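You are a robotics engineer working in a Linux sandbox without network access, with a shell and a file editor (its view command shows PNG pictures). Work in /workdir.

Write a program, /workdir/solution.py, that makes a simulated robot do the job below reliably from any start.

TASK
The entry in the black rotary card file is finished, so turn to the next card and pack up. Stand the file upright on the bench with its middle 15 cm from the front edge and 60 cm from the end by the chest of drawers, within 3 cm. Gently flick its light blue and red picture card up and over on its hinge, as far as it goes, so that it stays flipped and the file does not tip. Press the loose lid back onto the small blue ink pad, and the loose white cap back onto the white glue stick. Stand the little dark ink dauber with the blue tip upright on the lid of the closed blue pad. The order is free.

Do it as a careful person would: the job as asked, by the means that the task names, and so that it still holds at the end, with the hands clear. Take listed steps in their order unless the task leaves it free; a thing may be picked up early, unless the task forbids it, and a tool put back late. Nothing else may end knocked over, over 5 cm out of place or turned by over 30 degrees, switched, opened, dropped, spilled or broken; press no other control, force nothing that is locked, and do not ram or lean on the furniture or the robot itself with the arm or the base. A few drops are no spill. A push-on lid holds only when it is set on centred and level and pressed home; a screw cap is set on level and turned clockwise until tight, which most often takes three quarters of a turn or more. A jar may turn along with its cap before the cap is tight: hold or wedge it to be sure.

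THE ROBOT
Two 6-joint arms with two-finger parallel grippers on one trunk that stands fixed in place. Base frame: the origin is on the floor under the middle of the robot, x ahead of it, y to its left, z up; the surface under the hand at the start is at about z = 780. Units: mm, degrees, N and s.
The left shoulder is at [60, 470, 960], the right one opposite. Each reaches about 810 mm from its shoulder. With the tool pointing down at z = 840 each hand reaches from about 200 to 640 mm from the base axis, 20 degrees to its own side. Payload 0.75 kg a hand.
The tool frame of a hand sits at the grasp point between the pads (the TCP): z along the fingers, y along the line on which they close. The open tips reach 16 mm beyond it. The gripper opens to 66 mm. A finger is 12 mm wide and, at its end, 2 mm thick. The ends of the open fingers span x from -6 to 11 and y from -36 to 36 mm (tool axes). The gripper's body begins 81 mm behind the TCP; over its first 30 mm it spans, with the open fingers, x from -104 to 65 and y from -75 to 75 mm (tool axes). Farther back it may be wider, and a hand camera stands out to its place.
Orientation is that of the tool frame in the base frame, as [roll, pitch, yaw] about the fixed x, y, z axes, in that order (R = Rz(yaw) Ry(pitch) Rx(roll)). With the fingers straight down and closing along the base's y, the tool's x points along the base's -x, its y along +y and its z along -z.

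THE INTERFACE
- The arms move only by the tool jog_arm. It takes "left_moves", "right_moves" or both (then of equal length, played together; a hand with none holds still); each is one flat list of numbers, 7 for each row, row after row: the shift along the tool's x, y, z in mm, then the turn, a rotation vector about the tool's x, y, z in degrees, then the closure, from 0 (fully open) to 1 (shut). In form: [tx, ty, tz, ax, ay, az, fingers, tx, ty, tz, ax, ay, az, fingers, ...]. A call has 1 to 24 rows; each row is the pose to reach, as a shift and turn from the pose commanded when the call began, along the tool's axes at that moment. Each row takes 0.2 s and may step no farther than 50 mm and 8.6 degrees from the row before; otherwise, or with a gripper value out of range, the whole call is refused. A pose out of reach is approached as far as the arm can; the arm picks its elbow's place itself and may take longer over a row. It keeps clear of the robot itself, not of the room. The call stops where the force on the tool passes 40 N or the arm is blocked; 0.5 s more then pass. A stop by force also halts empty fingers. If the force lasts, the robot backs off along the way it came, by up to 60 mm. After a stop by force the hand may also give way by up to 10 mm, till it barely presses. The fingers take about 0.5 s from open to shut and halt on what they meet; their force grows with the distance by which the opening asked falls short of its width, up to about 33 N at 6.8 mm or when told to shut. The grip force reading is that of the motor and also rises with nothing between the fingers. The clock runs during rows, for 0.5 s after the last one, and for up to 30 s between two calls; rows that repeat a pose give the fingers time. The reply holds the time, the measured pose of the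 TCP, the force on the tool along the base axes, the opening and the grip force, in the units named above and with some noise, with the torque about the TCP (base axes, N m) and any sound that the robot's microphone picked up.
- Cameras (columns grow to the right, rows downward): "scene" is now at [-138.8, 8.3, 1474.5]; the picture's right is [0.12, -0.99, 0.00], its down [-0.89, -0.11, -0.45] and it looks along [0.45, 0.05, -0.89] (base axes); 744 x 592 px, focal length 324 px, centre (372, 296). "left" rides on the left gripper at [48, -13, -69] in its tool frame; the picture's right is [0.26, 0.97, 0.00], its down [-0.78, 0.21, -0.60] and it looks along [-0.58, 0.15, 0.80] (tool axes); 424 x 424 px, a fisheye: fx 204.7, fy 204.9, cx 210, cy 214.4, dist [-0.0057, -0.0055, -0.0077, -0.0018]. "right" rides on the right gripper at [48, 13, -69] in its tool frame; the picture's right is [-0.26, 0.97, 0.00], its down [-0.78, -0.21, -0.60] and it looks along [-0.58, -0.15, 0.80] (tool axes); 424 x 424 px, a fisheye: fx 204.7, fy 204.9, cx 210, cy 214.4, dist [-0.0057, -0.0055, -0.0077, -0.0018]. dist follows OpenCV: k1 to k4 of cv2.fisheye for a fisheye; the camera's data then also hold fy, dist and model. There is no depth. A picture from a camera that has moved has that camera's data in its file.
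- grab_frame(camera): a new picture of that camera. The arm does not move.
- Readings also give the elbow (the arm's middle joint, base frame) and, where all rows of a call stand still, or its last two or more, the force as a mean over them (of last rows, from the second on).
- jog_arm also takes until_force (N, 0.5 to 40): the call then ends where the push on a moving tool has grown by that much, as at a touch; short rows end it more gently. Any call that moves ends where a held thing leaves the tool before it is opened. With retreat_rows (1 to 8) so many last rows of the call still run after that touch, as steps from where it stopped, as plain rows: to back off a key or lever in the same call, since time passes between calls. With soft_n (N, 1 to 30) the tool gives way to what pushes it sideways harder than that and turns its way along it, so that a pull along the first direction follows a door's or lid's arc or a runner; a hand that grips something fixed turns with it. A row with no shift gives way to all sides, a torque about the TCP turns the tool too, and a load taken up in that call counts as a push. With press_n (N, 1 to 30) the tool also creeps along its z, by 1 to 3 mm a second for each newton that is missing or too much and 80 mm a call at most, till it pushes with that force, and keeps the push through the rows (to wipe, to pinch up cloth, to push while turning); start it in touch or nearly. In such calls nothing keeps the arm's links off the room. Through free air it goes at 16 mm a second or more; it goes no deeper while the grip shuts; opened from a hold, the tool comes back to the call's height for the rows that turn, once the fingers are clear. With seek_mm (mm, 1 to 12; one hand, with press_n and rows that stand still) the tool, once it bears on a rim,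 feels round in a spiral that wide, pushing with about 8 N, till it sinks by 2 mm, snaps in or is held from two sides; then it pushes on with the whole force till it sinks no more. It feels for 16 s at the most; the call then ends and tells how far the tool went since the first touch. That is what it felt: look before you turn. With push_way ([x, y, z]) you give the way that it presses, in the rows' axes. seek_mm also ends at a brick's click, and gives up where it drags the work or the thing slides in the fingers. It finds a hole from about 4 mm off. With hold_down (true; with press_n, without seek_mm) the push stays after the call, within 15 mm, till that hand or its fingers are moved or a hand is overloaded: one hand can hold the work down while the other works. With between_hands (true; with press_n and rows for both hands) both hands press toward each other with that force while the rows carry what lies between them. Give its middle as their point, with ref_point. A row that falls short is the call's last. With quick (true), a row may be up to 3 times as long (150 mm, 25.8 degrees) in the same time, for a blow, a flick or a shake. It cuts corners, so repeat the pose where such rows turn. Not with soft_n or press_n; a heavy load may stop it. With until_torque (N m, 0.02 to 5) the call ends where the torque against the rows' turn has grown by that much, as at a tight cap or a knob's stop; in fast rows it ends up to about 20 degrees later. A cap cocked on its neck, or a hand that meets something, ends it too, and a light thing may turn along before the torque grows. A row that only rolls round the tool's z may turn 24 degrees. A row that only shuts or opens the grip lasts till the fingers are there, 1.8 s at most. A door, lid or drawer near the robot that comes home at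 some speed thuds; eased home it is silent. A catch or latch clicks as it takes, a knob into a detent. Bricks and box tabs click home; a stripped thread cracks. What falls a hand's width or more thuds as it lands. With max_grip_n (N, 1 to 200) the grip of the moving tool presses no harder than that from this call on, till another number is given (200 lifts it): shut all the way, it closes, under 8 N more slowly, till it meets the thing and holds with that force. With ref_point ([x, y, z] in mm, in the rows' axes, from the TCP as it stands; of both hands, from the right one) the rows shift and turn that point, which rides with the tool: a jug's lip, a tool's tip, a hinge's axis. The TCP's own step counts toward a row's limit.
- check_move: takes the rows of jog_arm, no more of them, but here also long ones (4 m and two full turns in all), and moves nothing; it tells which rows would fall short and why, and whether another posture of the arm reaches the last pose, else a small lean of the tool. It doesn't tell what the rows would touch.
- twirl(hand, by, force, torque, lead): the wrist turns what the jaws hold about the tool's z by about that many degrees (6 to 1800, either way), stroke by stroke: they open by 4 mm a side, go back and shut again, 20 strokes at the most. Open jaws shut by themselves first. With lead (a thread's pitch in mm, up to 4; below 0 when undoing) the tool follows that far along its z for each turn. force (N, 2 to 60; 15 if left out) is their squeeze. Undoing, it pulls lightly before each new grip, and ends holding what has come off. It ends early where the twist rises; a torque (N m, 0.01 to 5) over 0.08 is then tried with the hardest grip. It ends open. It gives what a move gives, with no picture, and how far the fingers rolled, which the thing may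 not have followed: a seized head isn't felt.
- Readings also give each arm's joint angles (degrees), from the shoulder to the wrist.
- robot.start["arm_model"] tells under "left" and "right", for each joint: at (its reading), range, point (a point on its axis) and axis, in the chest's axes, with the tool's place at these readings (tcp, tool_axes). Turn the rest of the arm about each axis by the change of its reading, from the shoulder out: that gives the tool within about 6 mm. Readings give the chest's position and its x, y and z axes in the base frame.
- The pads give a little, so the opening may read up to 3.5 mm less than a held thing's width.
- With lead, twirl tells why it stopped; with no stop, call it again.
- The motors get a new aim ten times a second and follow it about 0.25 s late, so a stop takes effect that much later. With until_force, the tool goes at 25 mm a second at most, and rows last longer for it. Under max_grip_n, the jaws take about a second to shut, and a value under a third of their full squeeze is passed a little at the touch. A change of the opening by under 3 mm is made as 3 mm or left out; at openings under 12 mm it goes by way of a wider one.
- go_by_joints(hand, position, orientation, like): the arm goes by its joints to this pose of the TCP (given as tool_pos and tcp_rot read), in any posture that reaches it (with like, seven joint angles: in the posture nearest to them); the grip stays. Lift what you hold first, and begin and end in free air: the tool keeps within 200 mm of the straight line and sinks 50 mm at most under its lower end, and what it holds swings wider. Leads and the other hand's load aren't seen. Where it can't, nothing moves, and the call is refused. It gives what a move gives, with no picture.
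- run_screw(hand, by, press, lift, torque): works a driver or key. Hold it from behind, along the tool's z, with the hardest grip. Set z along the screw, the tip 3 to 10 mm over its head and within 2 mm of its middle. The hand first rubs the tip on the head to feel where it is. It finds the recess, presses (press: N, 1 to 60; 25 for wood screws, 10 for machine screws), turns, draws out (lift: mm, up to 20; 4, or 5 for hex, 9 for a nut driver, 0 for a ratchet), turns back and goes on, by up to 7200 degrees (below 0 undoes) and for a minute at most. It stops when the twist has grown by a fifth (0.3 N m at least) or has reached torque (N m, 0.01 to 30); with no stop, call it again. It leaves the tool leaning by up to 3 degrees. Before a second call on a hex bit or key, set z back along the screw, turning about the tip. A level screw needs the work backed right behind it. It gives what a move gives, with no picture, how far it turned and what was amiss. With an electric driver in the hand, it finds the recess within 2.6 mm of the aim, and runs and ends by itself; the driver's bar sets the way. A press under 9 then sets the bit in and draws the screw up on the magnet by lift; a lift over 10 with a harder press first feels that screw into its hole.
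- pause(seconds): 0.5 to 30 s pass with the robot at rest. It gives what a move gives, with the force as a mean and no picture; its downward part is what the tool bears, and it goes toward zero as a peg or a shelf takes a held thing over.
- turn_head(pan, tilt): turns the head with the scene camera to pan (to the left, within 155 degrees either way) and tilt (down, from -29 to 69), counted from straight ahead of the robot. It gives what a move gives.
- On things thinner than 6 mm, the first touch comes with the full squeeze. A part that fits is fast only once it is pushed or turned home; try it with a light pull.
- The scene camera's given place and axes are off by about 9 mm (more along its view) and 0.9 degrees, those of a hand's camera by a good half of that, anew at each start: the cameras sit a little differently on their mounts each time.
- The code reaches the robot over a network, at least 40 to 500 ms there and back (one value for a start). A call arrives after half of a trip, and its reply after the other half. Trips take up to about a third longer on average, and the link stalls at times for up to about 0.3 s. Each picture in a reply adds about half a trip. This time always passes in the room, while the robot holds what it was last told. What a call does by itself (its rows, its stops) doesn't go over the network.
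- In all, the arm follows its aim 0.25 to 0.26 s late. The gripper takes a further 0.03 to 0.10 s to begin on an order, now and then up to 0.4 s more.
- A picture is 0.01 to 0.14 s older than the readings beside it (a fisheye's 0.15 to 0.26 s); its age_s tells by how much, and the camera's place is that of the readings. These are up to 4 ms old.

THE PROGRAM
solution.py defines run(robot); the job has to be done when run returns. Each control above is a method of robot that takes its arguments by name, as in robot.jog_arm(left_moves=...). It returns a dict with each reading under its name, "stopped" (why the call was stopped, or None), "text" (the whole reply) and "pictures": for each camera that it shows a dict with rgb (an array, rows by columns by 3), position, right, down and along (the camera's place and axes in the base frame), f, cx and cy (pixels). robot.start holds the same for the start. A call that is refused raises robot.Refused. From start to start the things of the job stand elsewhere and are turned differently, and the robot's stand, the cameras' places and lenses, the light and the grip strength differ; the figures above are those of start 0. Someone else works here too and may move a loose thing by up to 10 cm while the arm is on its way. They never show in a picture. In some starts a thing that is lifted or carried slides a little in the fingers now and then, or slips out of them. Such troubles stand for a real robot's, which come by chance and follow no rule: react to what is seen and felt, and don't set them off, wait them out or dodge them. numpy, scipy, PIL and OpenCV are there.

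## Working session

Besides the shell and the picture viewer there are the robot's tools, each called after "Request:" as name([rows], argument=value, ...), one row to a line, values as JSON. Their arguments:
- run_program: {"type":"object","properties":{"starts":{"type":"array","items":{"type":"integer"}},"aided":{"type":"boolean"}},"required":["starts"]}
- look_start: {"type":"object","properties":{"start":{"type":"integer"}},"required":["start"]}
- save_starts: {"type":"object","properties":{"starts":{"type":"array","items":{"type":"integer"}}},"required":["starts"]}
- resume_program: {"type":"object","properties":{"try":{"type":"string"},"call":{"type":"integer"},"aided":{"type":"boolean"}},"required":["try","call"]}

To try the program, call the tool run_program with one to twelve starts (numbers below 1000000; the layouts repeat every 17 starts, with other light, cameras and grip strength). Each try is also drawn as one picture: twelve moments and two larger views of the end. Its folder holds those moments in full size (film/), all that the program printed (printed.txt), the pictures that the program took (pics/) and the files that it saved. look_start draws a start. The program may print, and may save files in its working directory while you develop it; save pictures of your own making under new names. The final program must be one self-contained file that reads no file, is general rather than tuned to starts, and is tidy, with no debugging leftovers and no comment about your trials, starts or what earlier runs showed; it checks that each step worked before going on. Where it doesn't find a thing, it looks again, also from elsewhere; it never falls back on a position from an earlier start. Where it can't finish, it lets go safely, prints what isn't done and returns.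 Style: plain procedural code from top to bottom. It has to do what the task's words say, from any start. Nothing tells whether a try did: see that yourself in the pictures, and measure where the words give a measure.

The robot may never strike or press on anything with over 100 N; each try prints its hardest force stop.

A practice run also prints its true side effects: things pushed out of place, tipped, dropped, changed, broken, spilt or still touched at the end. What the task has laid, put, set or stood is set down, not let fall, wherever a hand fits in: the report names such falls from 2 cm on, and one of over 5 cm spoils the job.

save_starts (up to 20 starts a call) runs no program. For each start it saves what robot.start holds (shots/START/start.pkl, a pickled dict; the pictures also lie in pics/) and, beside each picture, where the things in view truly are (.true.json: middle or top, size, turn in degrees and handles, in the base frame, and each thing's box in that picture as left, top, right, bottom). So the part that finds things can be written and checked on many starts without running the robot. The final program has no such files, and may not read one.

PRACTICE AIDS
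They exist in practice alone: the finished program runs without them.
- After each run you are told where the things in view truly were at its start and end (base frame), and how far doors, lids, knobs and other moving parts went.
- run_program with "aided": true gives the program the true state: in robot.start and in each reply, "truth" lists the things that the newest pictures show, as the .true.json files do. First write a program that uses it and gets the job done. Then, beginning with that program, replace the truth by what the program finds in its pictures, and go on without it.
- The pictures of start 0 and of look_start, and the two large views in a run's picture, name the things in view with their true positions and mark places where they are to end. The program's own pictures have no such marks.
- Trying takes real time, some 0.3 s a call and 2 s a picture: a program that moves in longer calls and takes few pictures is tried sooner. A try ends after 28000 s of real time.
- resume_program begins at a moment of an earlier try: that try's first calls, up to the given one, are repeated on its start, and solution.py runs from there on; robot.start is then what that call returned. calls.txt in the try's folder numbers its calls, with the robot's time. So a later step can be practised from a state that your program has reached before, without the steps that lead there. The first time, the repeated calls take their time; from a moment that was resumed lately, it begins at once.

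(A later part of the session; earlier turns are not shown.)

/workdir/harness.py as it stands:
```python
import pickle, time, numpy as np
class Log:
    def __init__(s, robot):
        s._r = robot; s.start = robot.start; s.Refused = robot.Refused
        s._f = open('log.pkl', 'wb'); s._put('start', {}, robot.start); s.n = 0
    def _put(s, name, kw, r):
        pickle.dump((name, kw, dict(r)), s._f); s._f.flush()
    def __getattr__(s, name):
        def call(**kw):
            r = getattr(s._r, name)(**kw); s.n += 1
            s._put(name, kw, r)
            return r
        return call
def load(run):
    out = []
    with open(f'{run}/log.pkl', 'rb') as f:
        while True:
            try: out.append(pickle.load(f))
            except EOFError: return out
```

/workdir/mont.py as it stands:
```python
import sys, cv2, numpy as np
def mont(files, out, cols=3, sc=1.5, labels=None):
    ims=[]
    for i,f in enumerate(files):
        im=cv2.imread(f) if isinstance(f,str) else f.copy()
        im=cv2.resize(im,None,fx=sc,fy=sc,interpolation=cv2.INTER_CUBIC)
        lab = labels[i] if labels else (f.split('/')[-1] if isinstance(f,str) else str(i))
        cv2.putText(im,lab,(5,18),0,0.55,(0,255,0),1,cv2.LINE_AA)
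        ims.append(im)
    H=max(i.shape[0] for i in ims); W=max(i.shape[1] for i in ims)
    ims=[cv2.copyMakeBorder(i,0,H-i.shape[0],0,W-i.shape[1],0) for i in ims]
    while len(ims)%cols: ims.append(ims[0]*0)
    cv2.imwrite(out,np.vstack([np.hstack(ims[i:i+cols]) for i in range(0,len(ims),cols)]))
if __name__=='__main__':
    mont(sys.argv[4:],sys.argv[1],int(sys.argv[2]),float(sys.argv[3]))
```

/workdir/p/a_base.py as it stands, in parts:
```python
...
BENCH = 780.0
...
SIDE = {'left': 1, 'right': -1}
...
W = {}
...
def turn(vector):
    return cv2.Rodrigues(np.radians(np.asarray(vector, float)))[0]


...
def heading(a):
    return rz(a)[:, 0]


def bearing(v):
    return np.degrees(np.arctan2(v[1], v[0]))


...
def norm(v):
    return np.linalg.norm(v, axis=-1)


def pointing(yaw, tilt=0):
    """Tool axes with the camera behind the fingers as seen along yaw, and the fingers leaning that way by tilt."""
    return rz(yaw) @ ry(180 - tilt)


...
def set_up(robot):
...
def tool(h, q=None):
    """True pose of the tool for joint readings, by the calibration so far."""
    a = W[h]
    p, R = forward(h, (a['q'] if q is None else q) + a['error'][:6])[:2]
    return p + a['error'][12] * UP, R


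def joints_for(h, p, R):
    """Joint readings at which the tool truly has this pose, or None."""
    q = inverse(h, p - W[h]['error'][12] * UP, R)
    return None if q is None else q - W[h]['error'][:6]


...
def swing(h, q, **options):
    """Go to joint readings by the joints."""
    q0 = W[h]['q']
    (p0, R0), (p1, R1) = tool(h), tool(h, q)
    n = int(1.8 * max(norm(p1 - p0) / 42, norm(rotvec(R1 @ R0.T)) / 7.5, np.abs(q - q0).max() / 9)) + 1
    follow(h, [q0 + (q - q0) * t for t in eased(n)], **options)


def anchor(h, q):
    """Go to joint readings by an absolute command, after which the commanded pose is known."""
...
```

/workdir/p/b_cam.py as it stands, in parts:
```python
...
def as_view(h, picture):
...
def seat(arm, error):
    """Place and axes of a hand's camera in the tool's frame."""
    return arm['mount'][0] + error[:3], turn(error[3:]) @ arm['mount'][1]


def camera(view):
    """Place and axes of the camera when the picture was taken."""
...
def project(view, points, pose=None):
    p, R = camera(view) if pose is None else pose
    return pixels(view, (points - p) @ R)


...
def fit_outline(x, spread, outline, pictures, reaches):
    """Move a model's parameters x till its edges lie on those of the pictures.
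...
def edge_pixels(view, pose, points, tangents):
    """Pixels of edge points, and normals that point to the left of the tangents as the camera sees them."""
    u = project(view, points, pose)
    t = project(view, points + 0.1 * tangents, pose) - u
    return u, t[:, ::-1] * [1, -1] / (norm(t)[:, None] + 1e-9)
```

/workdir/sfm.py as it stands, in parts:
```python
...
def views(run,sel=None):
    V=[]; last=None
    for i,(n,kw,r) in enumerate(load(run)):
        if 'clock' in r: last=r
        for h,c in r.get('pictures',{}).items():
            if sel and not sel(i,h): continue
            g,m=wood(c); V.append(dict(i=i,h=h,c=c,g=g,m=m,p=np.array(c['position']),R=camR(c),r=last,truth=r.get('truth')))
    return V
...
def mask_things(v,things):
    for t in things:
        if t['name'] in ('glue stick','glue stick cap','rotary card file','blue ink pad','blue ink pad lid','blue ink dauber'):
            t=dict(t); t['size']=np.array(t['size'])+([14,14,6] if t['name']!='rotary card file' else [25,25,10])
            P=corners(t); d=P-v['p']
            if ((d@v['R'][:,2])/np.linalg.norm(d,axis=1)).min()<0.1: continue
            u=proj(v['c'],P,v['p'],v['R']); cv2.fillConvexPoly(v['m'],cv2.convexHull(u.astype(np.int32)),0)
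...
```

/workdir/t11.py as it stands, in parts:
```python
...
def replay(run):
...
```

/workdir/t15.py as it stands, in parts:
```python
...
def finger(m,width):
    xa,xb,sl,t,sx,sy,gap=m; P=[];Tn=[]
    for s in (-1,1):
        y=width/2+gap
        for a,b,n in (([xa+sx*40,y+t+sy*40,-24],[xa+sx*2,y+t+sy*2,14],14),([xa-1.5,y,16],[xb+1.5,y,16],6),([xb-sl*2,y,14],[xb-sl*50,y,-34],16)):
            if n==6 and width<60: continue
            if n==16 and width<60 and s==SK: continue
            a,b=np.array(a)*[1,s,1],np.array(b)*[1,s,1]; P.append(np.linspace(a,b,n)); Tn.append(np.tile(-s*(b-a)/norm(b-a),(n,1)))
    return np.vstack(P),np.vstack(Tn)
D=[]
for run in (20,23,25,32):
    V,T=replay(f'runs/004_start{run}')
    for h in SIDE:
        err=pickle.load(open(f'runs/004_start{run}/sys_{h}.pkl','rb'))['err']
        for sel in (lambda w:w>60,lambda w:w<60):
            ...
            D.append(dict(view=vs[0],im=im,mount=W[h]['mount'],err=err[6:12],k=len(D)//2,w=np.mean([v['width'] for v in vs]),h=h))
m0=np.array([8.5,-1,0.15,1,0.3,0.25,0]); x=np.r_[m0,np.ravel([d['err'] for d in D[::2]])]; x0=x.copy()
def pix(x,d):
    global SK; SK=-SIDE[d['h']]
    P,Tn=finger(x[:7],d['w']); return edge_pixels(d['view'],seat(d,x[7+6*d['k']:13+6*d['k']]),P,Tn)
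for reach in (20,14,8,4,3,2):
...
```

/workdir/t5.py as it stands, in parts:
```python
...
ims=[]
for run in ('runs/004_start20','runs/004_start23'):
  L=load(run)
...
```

View /workdir/v/a.png

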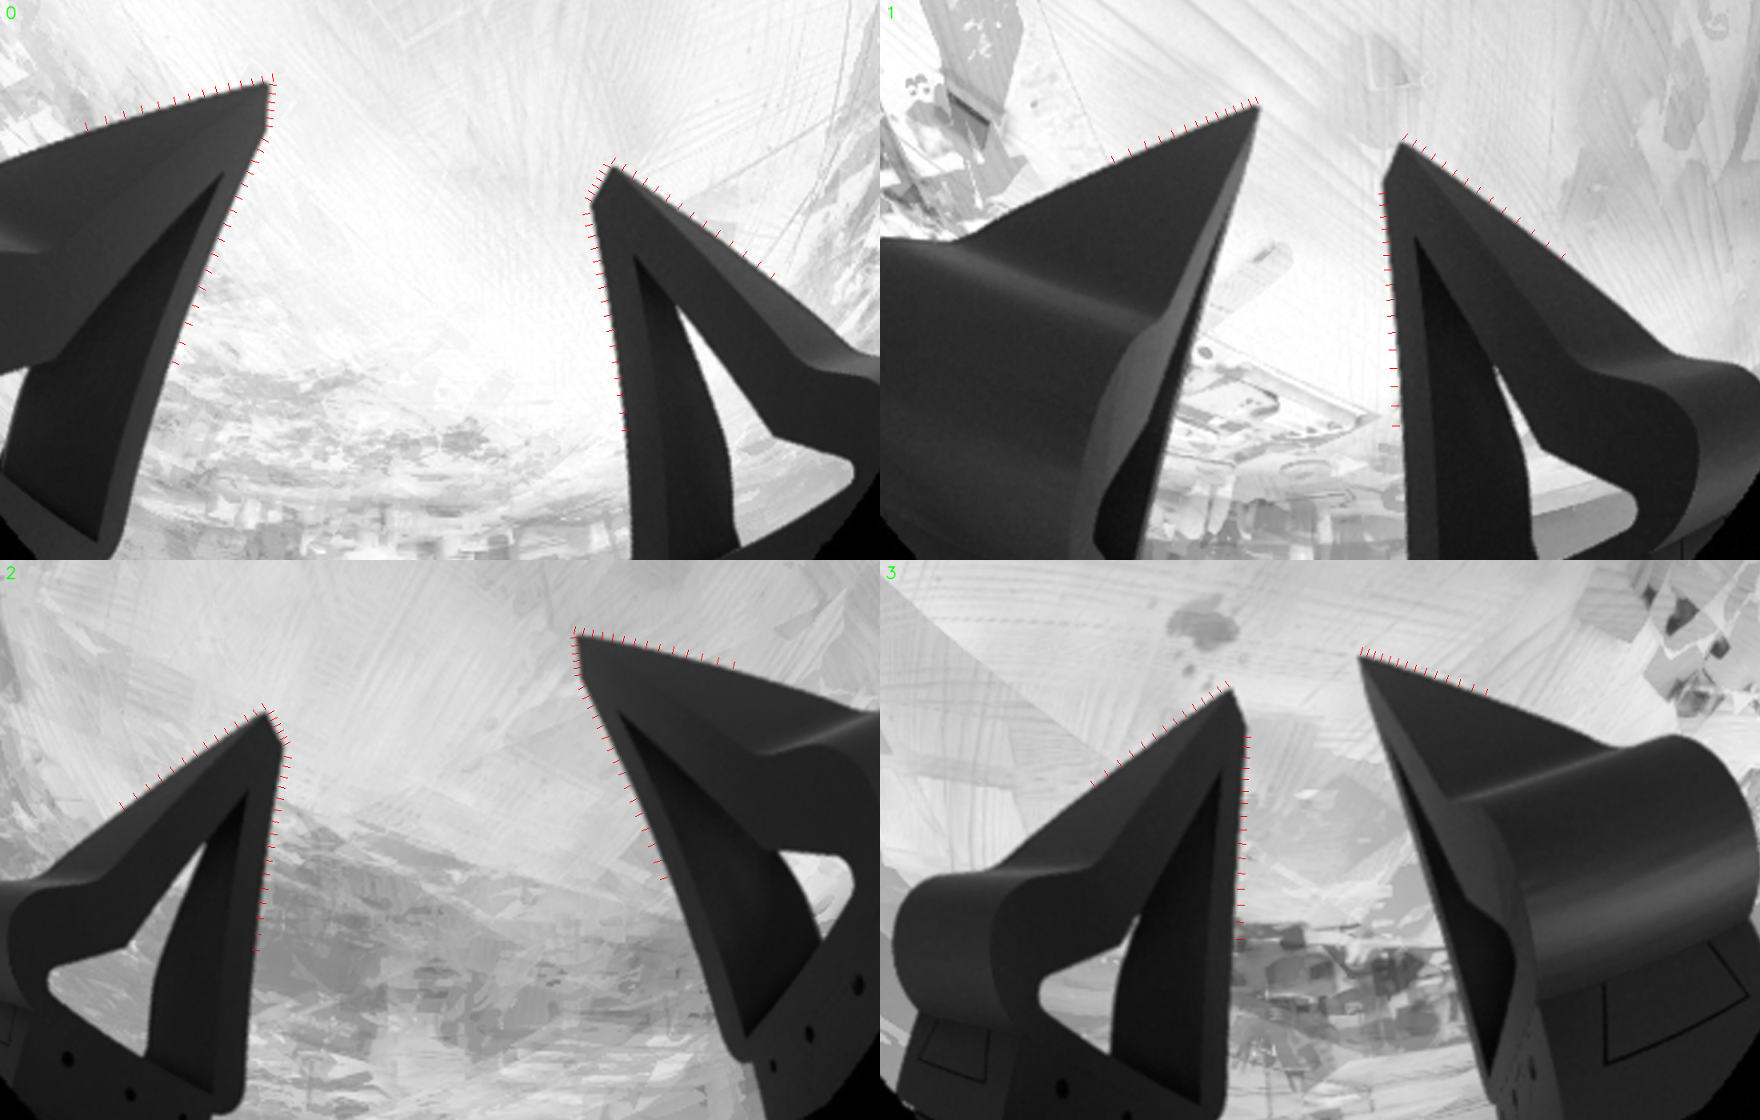

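```bash
cd /workdir; python3 - <<'E'
s=open('t15.py').read()
s=s.replace("xa,xb,sl,t,sx,sy,gap=m","xa,xb,sl,t,sx,sy,gap,ly,dz,gain=m").replace("y=width/2+gap","y=33+(width/2-33)*(1+gain)+gap")
s=s.replace("([xb-sl*2,y,14],[xb-sl*50,y,-34],16)","([xb-sl*2,y+2*ly,14],[xb-sl*50,y+50*ly,-34],16)")
s=s.replace("return np.vstack(P),","return np.vstack(P)+[0,0,dz],")
s=s.replace("m0=np.array([8.5,-1,0.15,1,0.3,0.25,0])","m0=np.array([6,-5,0.15,0,0.25,0.37,0,0,0,0])")
s=s.replace("x[:7]","x[:10]").replace("x[7+6*d['k']:13+6*d['k']]","x[10+6*d['k']:16+6*d['k']]").replace("[7:]","[10:]")
open('t15.py','w').write(s)
E
python3 t15.py
```

```text
20 [ 8.16 -1.83  0.33  1.59  0.21  0.42  0.16  0.09 -0.19  0.00] [ 0.08  0.17  0.30]
14 [ 7.96 -1.83  0.36  1.96  0.20  0.44  0.18  0.10  0.07  0.01] [ 0.08  0.15  0.25]
8 [ 7.85 -1.94  0.36  2.00  0.20  0.44  0.26  0.10  0.27  0.01] [ 0.07  0.14  0.23]
4 [ 7.85 -1.95  0.36  1.99  0.20  0.44  0.26  0.10  0.28  0.01] [ 0.07  0.15  0.23]
3 [ 7.85 -1.95  0.36  1.99  0.20  0.44  0.26  0.10  0.27  0.01] [ 0.08  0.14  0.23]
2 [ 7.85 -1.95  0.36  1.99  0.20  0.44  0.26  0.10  0.28  0.01] [ 0.07  0.15  0.23]
[[-0.20 -0.28 -0.10 -0.02  0.01 -0.25]
 [-0.35  0.19  0.23 -0.01 -0.00  0.63]
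 [ 0.44 -0.10 -0.39 -0.05  0.00  0.22]
 [ 0.09 -0.69 -0.09  0.00 -0.00 -0.36]
 [ 0.11 -0.23 -1.07 -0.04  0.02  0.24]
 [-0.36 -0.03  0.32 -0.01  0.01  0.26]
 [ 0.02 -0.47  0.17 -0.16 -0.02  0.20]
 [ 0.21 -1.36  0.59 -0.02 -0.02 -0.97]]
[[ 0.12 -3.66  8.55 -0.57 -0.69 -0.39]
 [ 3.24  0.71 -1.59  0.18 -0.26  0.36]
 [ 0.19 -0.93 -2.19 -0.35 -0.12  0.13]
 [-3.16  4.97 -1.68  0.03 -0.58 -0.44]
 [ 1.03 -4.70 -3.71 -0.18 -0.44  0.21]
 [ 5.01  0.96 -2.44  0.21  0.67  0.24]
 [-7.51  6.27  5.83 -0.45 -0.02 -0.38]
 [ 2.35  0.91  4.65  0.04 -0.38  0.03]]
[np.float64(65.9), np.float64(26.0), np.float64(65.9), np.float64(26.0), np.float64(66.0), np.float64(25.9), np.float64(66.0), np.float64(25.9), np.float64(66.0), np.float64(26.0), np.float64(66.0), np.float64(26.0), np.float64(65.9), np.float64(25.9), np.float64(65.9), np.float64(25.9)]
```

```bash
cd /workdir; cat >> p/b_cam.py <<'E'


def line_points(a, b, n):
    a, b = np.array(a, float), np.array(b, float)
    return np.linspace(a, b, n), np.tile((b - a) / norm(b - a), (n, 1))


def finger_edges(width):
    """The straight edges that bound the fingers as the hand's camera sees them, in the tool's frame."""
    y, parts = width / 2 + 0.25, []
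    for s in (-1, 1):
        for a, b, n in (([15.9, y + 19.6, -23.7], [8.25, y + 2.9, 14.3], 14), ([6.4, y, 16.3], [-0.5, y, 16.3], 6),
                        ([-2.7, y + 0.2, 14.3], [-20.0, y + 5.0, -33.7], 16)):
            points, tangents = line_points(np.multiply(a, [1, s, 1]), np.multiply(b, [1, s, 1]), n)
            parts.append((points, -s * tangents))
    return [np.vstack(part) for part in zip(*parts)]


def find_fingers(h, views):
    """Seat of the camera from the outline of the open fingers."""
    a = W[h]
    image = np.percentile([v['rgb'][..., 0] for v in views], 75, axis=0).astype(np.float32)
    edges = finger_edges(views[0]['width'])

    def outline(x, picture, used):
        return *edge_pixels(views[0], seat(a, x), *edges), None

    best = None
    for shift in np.vstack([np.zeros(3), 6 * np.eye(3), -6 * np.eye(3)]):
        fit = fit_outline(np.r_[shift, 0, 0, 0], [20, 20, 20, 3, 3, 3], outline, [dict(image=image, rise=25)], (22, 14, 8, 4, 2))
        if best is None or fit[2] > best[2]:
            best = fit
        if best[2] > 0.9:
            break
    if best[2] > 0.7:
        a['tips'] = best[0], best[1] * 9
    return best[2] > 0.7
E
cat > t16.py <<'E'
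from t11 import *
import pickle
from mont import mont
ims=[]
for run in (20,23,25,32):
    V,T=replay(f'runs/004_start{run}')
    for h in SIDE:
        a=W[h]; a['error']=pickle.load(open(f'runs/004_start{run}/sys_{h}.pkl','rb'))['err']
        t=time.time(); print(find_fingers(h,V[h][:4]),a['tips'][0],a['error'][6:12],np.sqrt(np.diag(np.linalg.inv(a['tips'][1]))),time.time()-t)
    for name,h in (('blue ink pad lid','left'),('blue ink pad','left'),('blue ink dauber','left'),('glue stick cap','right'),('glue stick','right')):
        C=[]
        for v in V[h]:
            if name not in v['T']: continue
            c=np.array(v['T'][name]['centre']); c[2]+=30*(name=='glue stick'); u=project(v,c); d=norm(c-camera(v)[0])
            if norm(u-[210,170])<120 and v['rgb'][int(u[1]),int(u[0])].max()>40 and (u[1]<160 or 160<u[0]<270): C.append((d,u,v))
        C.sort(key=lambda c:c[0])
        for d,u,v in (C+C+C)[:2]:
            r=int(205*(45 if 'stick'!=name[-5:] else 60)/d); im=cv2.getRectSubPix(v['rgb'][...,::-1].copy(),(2*r,2*r),tuple(map(float,u)))
            ims.append(cv2.resize(im,(330,330),interpolation=cv2.INTER_CUBIC)[::-1,::-1].copy())
mont(ims[:20],'v/a.png',5,1.0); mont(ims[20:],'v/b.png',5,1.0)
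E
python3 t16.py
```

```text
True [ 0.06 -3.76  8.64 -0.61 -0.69 -0.43] [ 0.32 -3.38  8.64 -0.55 -0.70 -0.13] [ 0.12  0.24  0.20  0.12  0.11  0.10] 0.026580333709716797
True [ 3.21  0.81 -1.53  0.22 -0.28  0.39] [ 3.60  0.53 -1.82  0.19 -0.26 -0.26] [ 0.15  0.28  0.23  0.13  0.12  0.10] 0.0240023136138916
True [ 0.24 -1.05 -2.02 -0.42 -0.19  0.11] [-0.25 -0.84 -1.81 -0.30 -0.12 -0.08] [ 0.14  0.26  0.23  0.12  0.12  0.09] 0.02538776397705078
True [-3.17  4.84 -1.67 -0.03 -0.57 -0.49] [-3.24  5.66 -1.59  0.03 -0.58 -0.08] [ 0.14  0.24  0.23  0.12  0.12  0.09] 0.024685382843017578
True [ 0.95 -4.87 -3.60 -0.27 -0.43  0.16] [ 0.92 -4.47 -2.64 -0.13 -0.46 -0.03] [ 0.15  0.26  0.25  0.12  0.12  0.10] 0.02367377281188965
True [ 4.94  1.13 -2.67  0.29  0.75  0.28] [ 5.37  0.99 -2.76  0.22  0.66 -0.02] [ 0.15  0.29  0.25  0.13  0.12  0.11] 0.022657155990600586
True [-7.50  6.05  5.95 -0.57 -0.08 -0.45] [-7.53  6.74  5.67 -0.30  0.00 -0.57] [ 0.10  0.19  0.18  0.10  0.10  0.07] 0.022852420806884766
True [ 2.44  0.77  4.80 -0.02 -0.49 -0.03] [ 2.14  2.27  4.06  0.06 -0.37  1.00] [ 0.13  0.29  0.21  0.14  0.12  0.11] 0.02330946922302246
```

View /workdir/v/a.png

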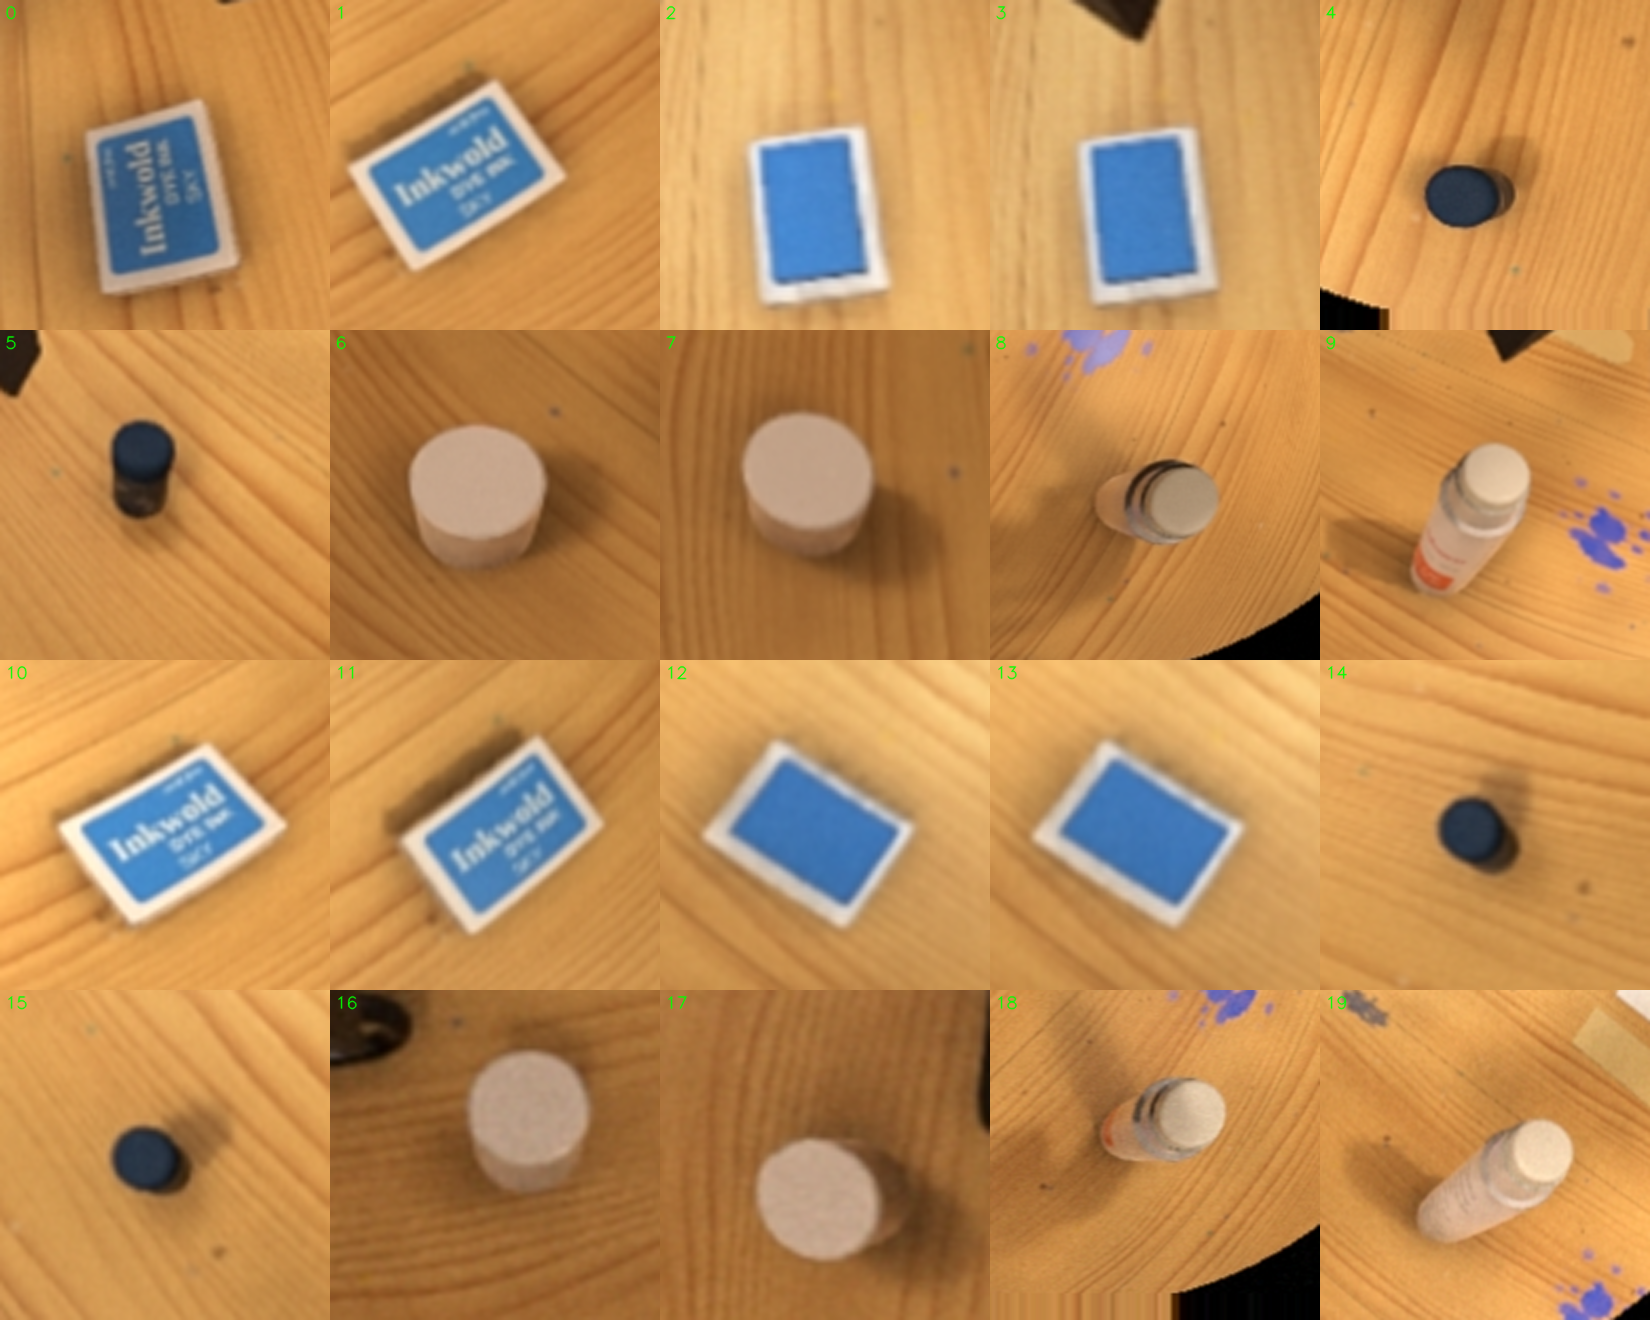

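```bash
cd /workdir; cat > p/c_survey.py <<'E'


# ---------------------------------------------------------------- looking

def leaning(h, p, yaw, out=0):
    """Tool axes at p: fingers down and camera facing yaw, then leant away from the shoulder by out."""
    return turn(-out * heading(bearing(p - W[h]['shoulder']) + 90)) @ pointing(yaw)


def take_picture(h):
    view = as_view(h, W['robot'].grab_frame(camera=h)['pictures'][h])
    if h in SIDE:
        W[h]['views'].append(view)
    return view


def parking(h):
    return joints_for(h, np.array([300, 450 * SIDE[h], BENCH + 300]), pointing(0))


SURVEY = ((400, 440, 210, 0, 0), (460, 400, 180, -25, 0), (500, 330, 200, 15, 12), (390, 280, 160, 55, 0),
          (510, 200, 175, -5, 10), (400, 130, 190, -85, 0), (480, 50, 185, -30, 25))


def survey_poses(h):
    for x, y, height, yaw, out in SURVEY:
        p = np.array([x, y * SIDE[h], BENCH + height])
        yield joints_for(h, p, leaning(h, p, yaw * SIDE[h], out))
E
cat > solution.py <<'E'
import sys; sys.path.insert(0,'/workdir')
for f in ('a_base','b_cam','c_survey'): exec(open(f'/workdir/p/{f}.py').read())
from harness import Log
np.set_printoptions(precision=2, suppress=True, linewidth=200)
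def run(robot):
    robot=Log(robot); set_up(robot); T={}
    def truth():
        for t in robot.last.get('truth',[]): T[t['name']]=t
    def pic(h): take_picture(h); truth()
    for h in SIDE: anchor(h,parking(h))
    robot.turn_head(pan=0,tilt=54); pic('scene')
    for h in ('right','left'):
        for q in survey_poses(h): swing(h,q); pic(h)
        for name in (('glue stick','glue stick cap') if h=='right' else ('rotary card file','blue ink pad','blue ink dauber','blue ink pad lid')):
            for k,(dy,up) in enumerate(((-50,55),(35,40),(0,30))):
                if k==2 and name not in ('rotary card file','glue stick'): continue
                t=T[name]; c=np.array(t['centre']); c[2]=t['foot_top_z'][1]+up+8; rad=bearing(c-W[h]['shoulder']); yaw=rad+dy
                c=c+heading(yaw)*(25,5,-10)[k]
                if name!='glue stick':
                    for o in ('glue stick','rotary card file'):
                        if o!=name and norm((np.array(T[o]['centre'])-c)[:2])<175: c[2]=max(c[2],T[o]['foot_top_z'][1]+(35 if norm((np.array(T[o]['centre'])-c)[:2])<125 else -5))
                for out in (0,10,20,30,40,50):
                    q=joints_for(h,c,leaning(h,c,yaw,out))
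                    if q is not None: break
                if q is None: continue
                if k==0:
                    p,R=tool(h)
                    if p[2]<930:
                        q0=joints_for(h,np.r_[p[:2],935],R)
                        if q0 is not None: swing(h,q0)
                    q0=joints_for(h,np.r_[c[:2],max(c[2],935)],leaning(h,c,yaw,out))
                    if q0 is not None and c[2]<930: swing(h,q0)
                swing(h,q); pic(h); print(name,W[h]['q']-q,tool(h)[0]-c)
        p,R=tool(h); q0=joints_for(h,np.r_[p[:2],950],R)
        if q0 is not None: swing(h,q0)
        swing(h,parking(h))
E
python3 - <<'E'
s=open('/workdir/harness.py').read()
s=s.replace("            s._put(name, kw, r)\n","            s._put(name, kw, r); s.last = r\n").replace("s.n = 0","s.n = 0; s.last = robot.start")
open('/workdir/harness.py','w').write(s)
E
cat > t17.py <<'E'
from t11 import *
exec(open('p/c_survey.py').read())
V,T=replay('runs/004_start20')
for h in SIDE:
    for q in survey_poses(h): print(q)
E
python3 t17.py
```

```text
[ -5.04  -1.79 105.68   0.00  76.11  -5.04]
[-9.92 11.41 94.57 -0.00 74.02 15.08]
[-17.65  13.30  88.82   0.00  65.89 -32.65]
[-29.92   8.12 103.17   0.00  68.72 -84.92]
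[-30.96  28.03  70.63   0.00  71.34 -25.96]
[-44.99  25.51  71.27  -0.00  83.22  40.01]
[-44.99  32.55  64.12   0.00  58.33 -14.99]
[  5.04  -1.78 105.67  -0.00  76.11   5.04]
[  9.92  11.42  94.56   0.00  74.02 -15.08]
[17.65 13.30 88.80 -0.00 65.89 32.65]
[ 29.92   8.12 103.16  -0.00  68.72  84.92]
[30.96 28.04 70.61 -0.00 71.35 25.96]
[ 44.99  25.52  71.25   0.00  83.23 -40.01]
[44.99 32.56 64.10 -0.00 58.34 14.99]
```

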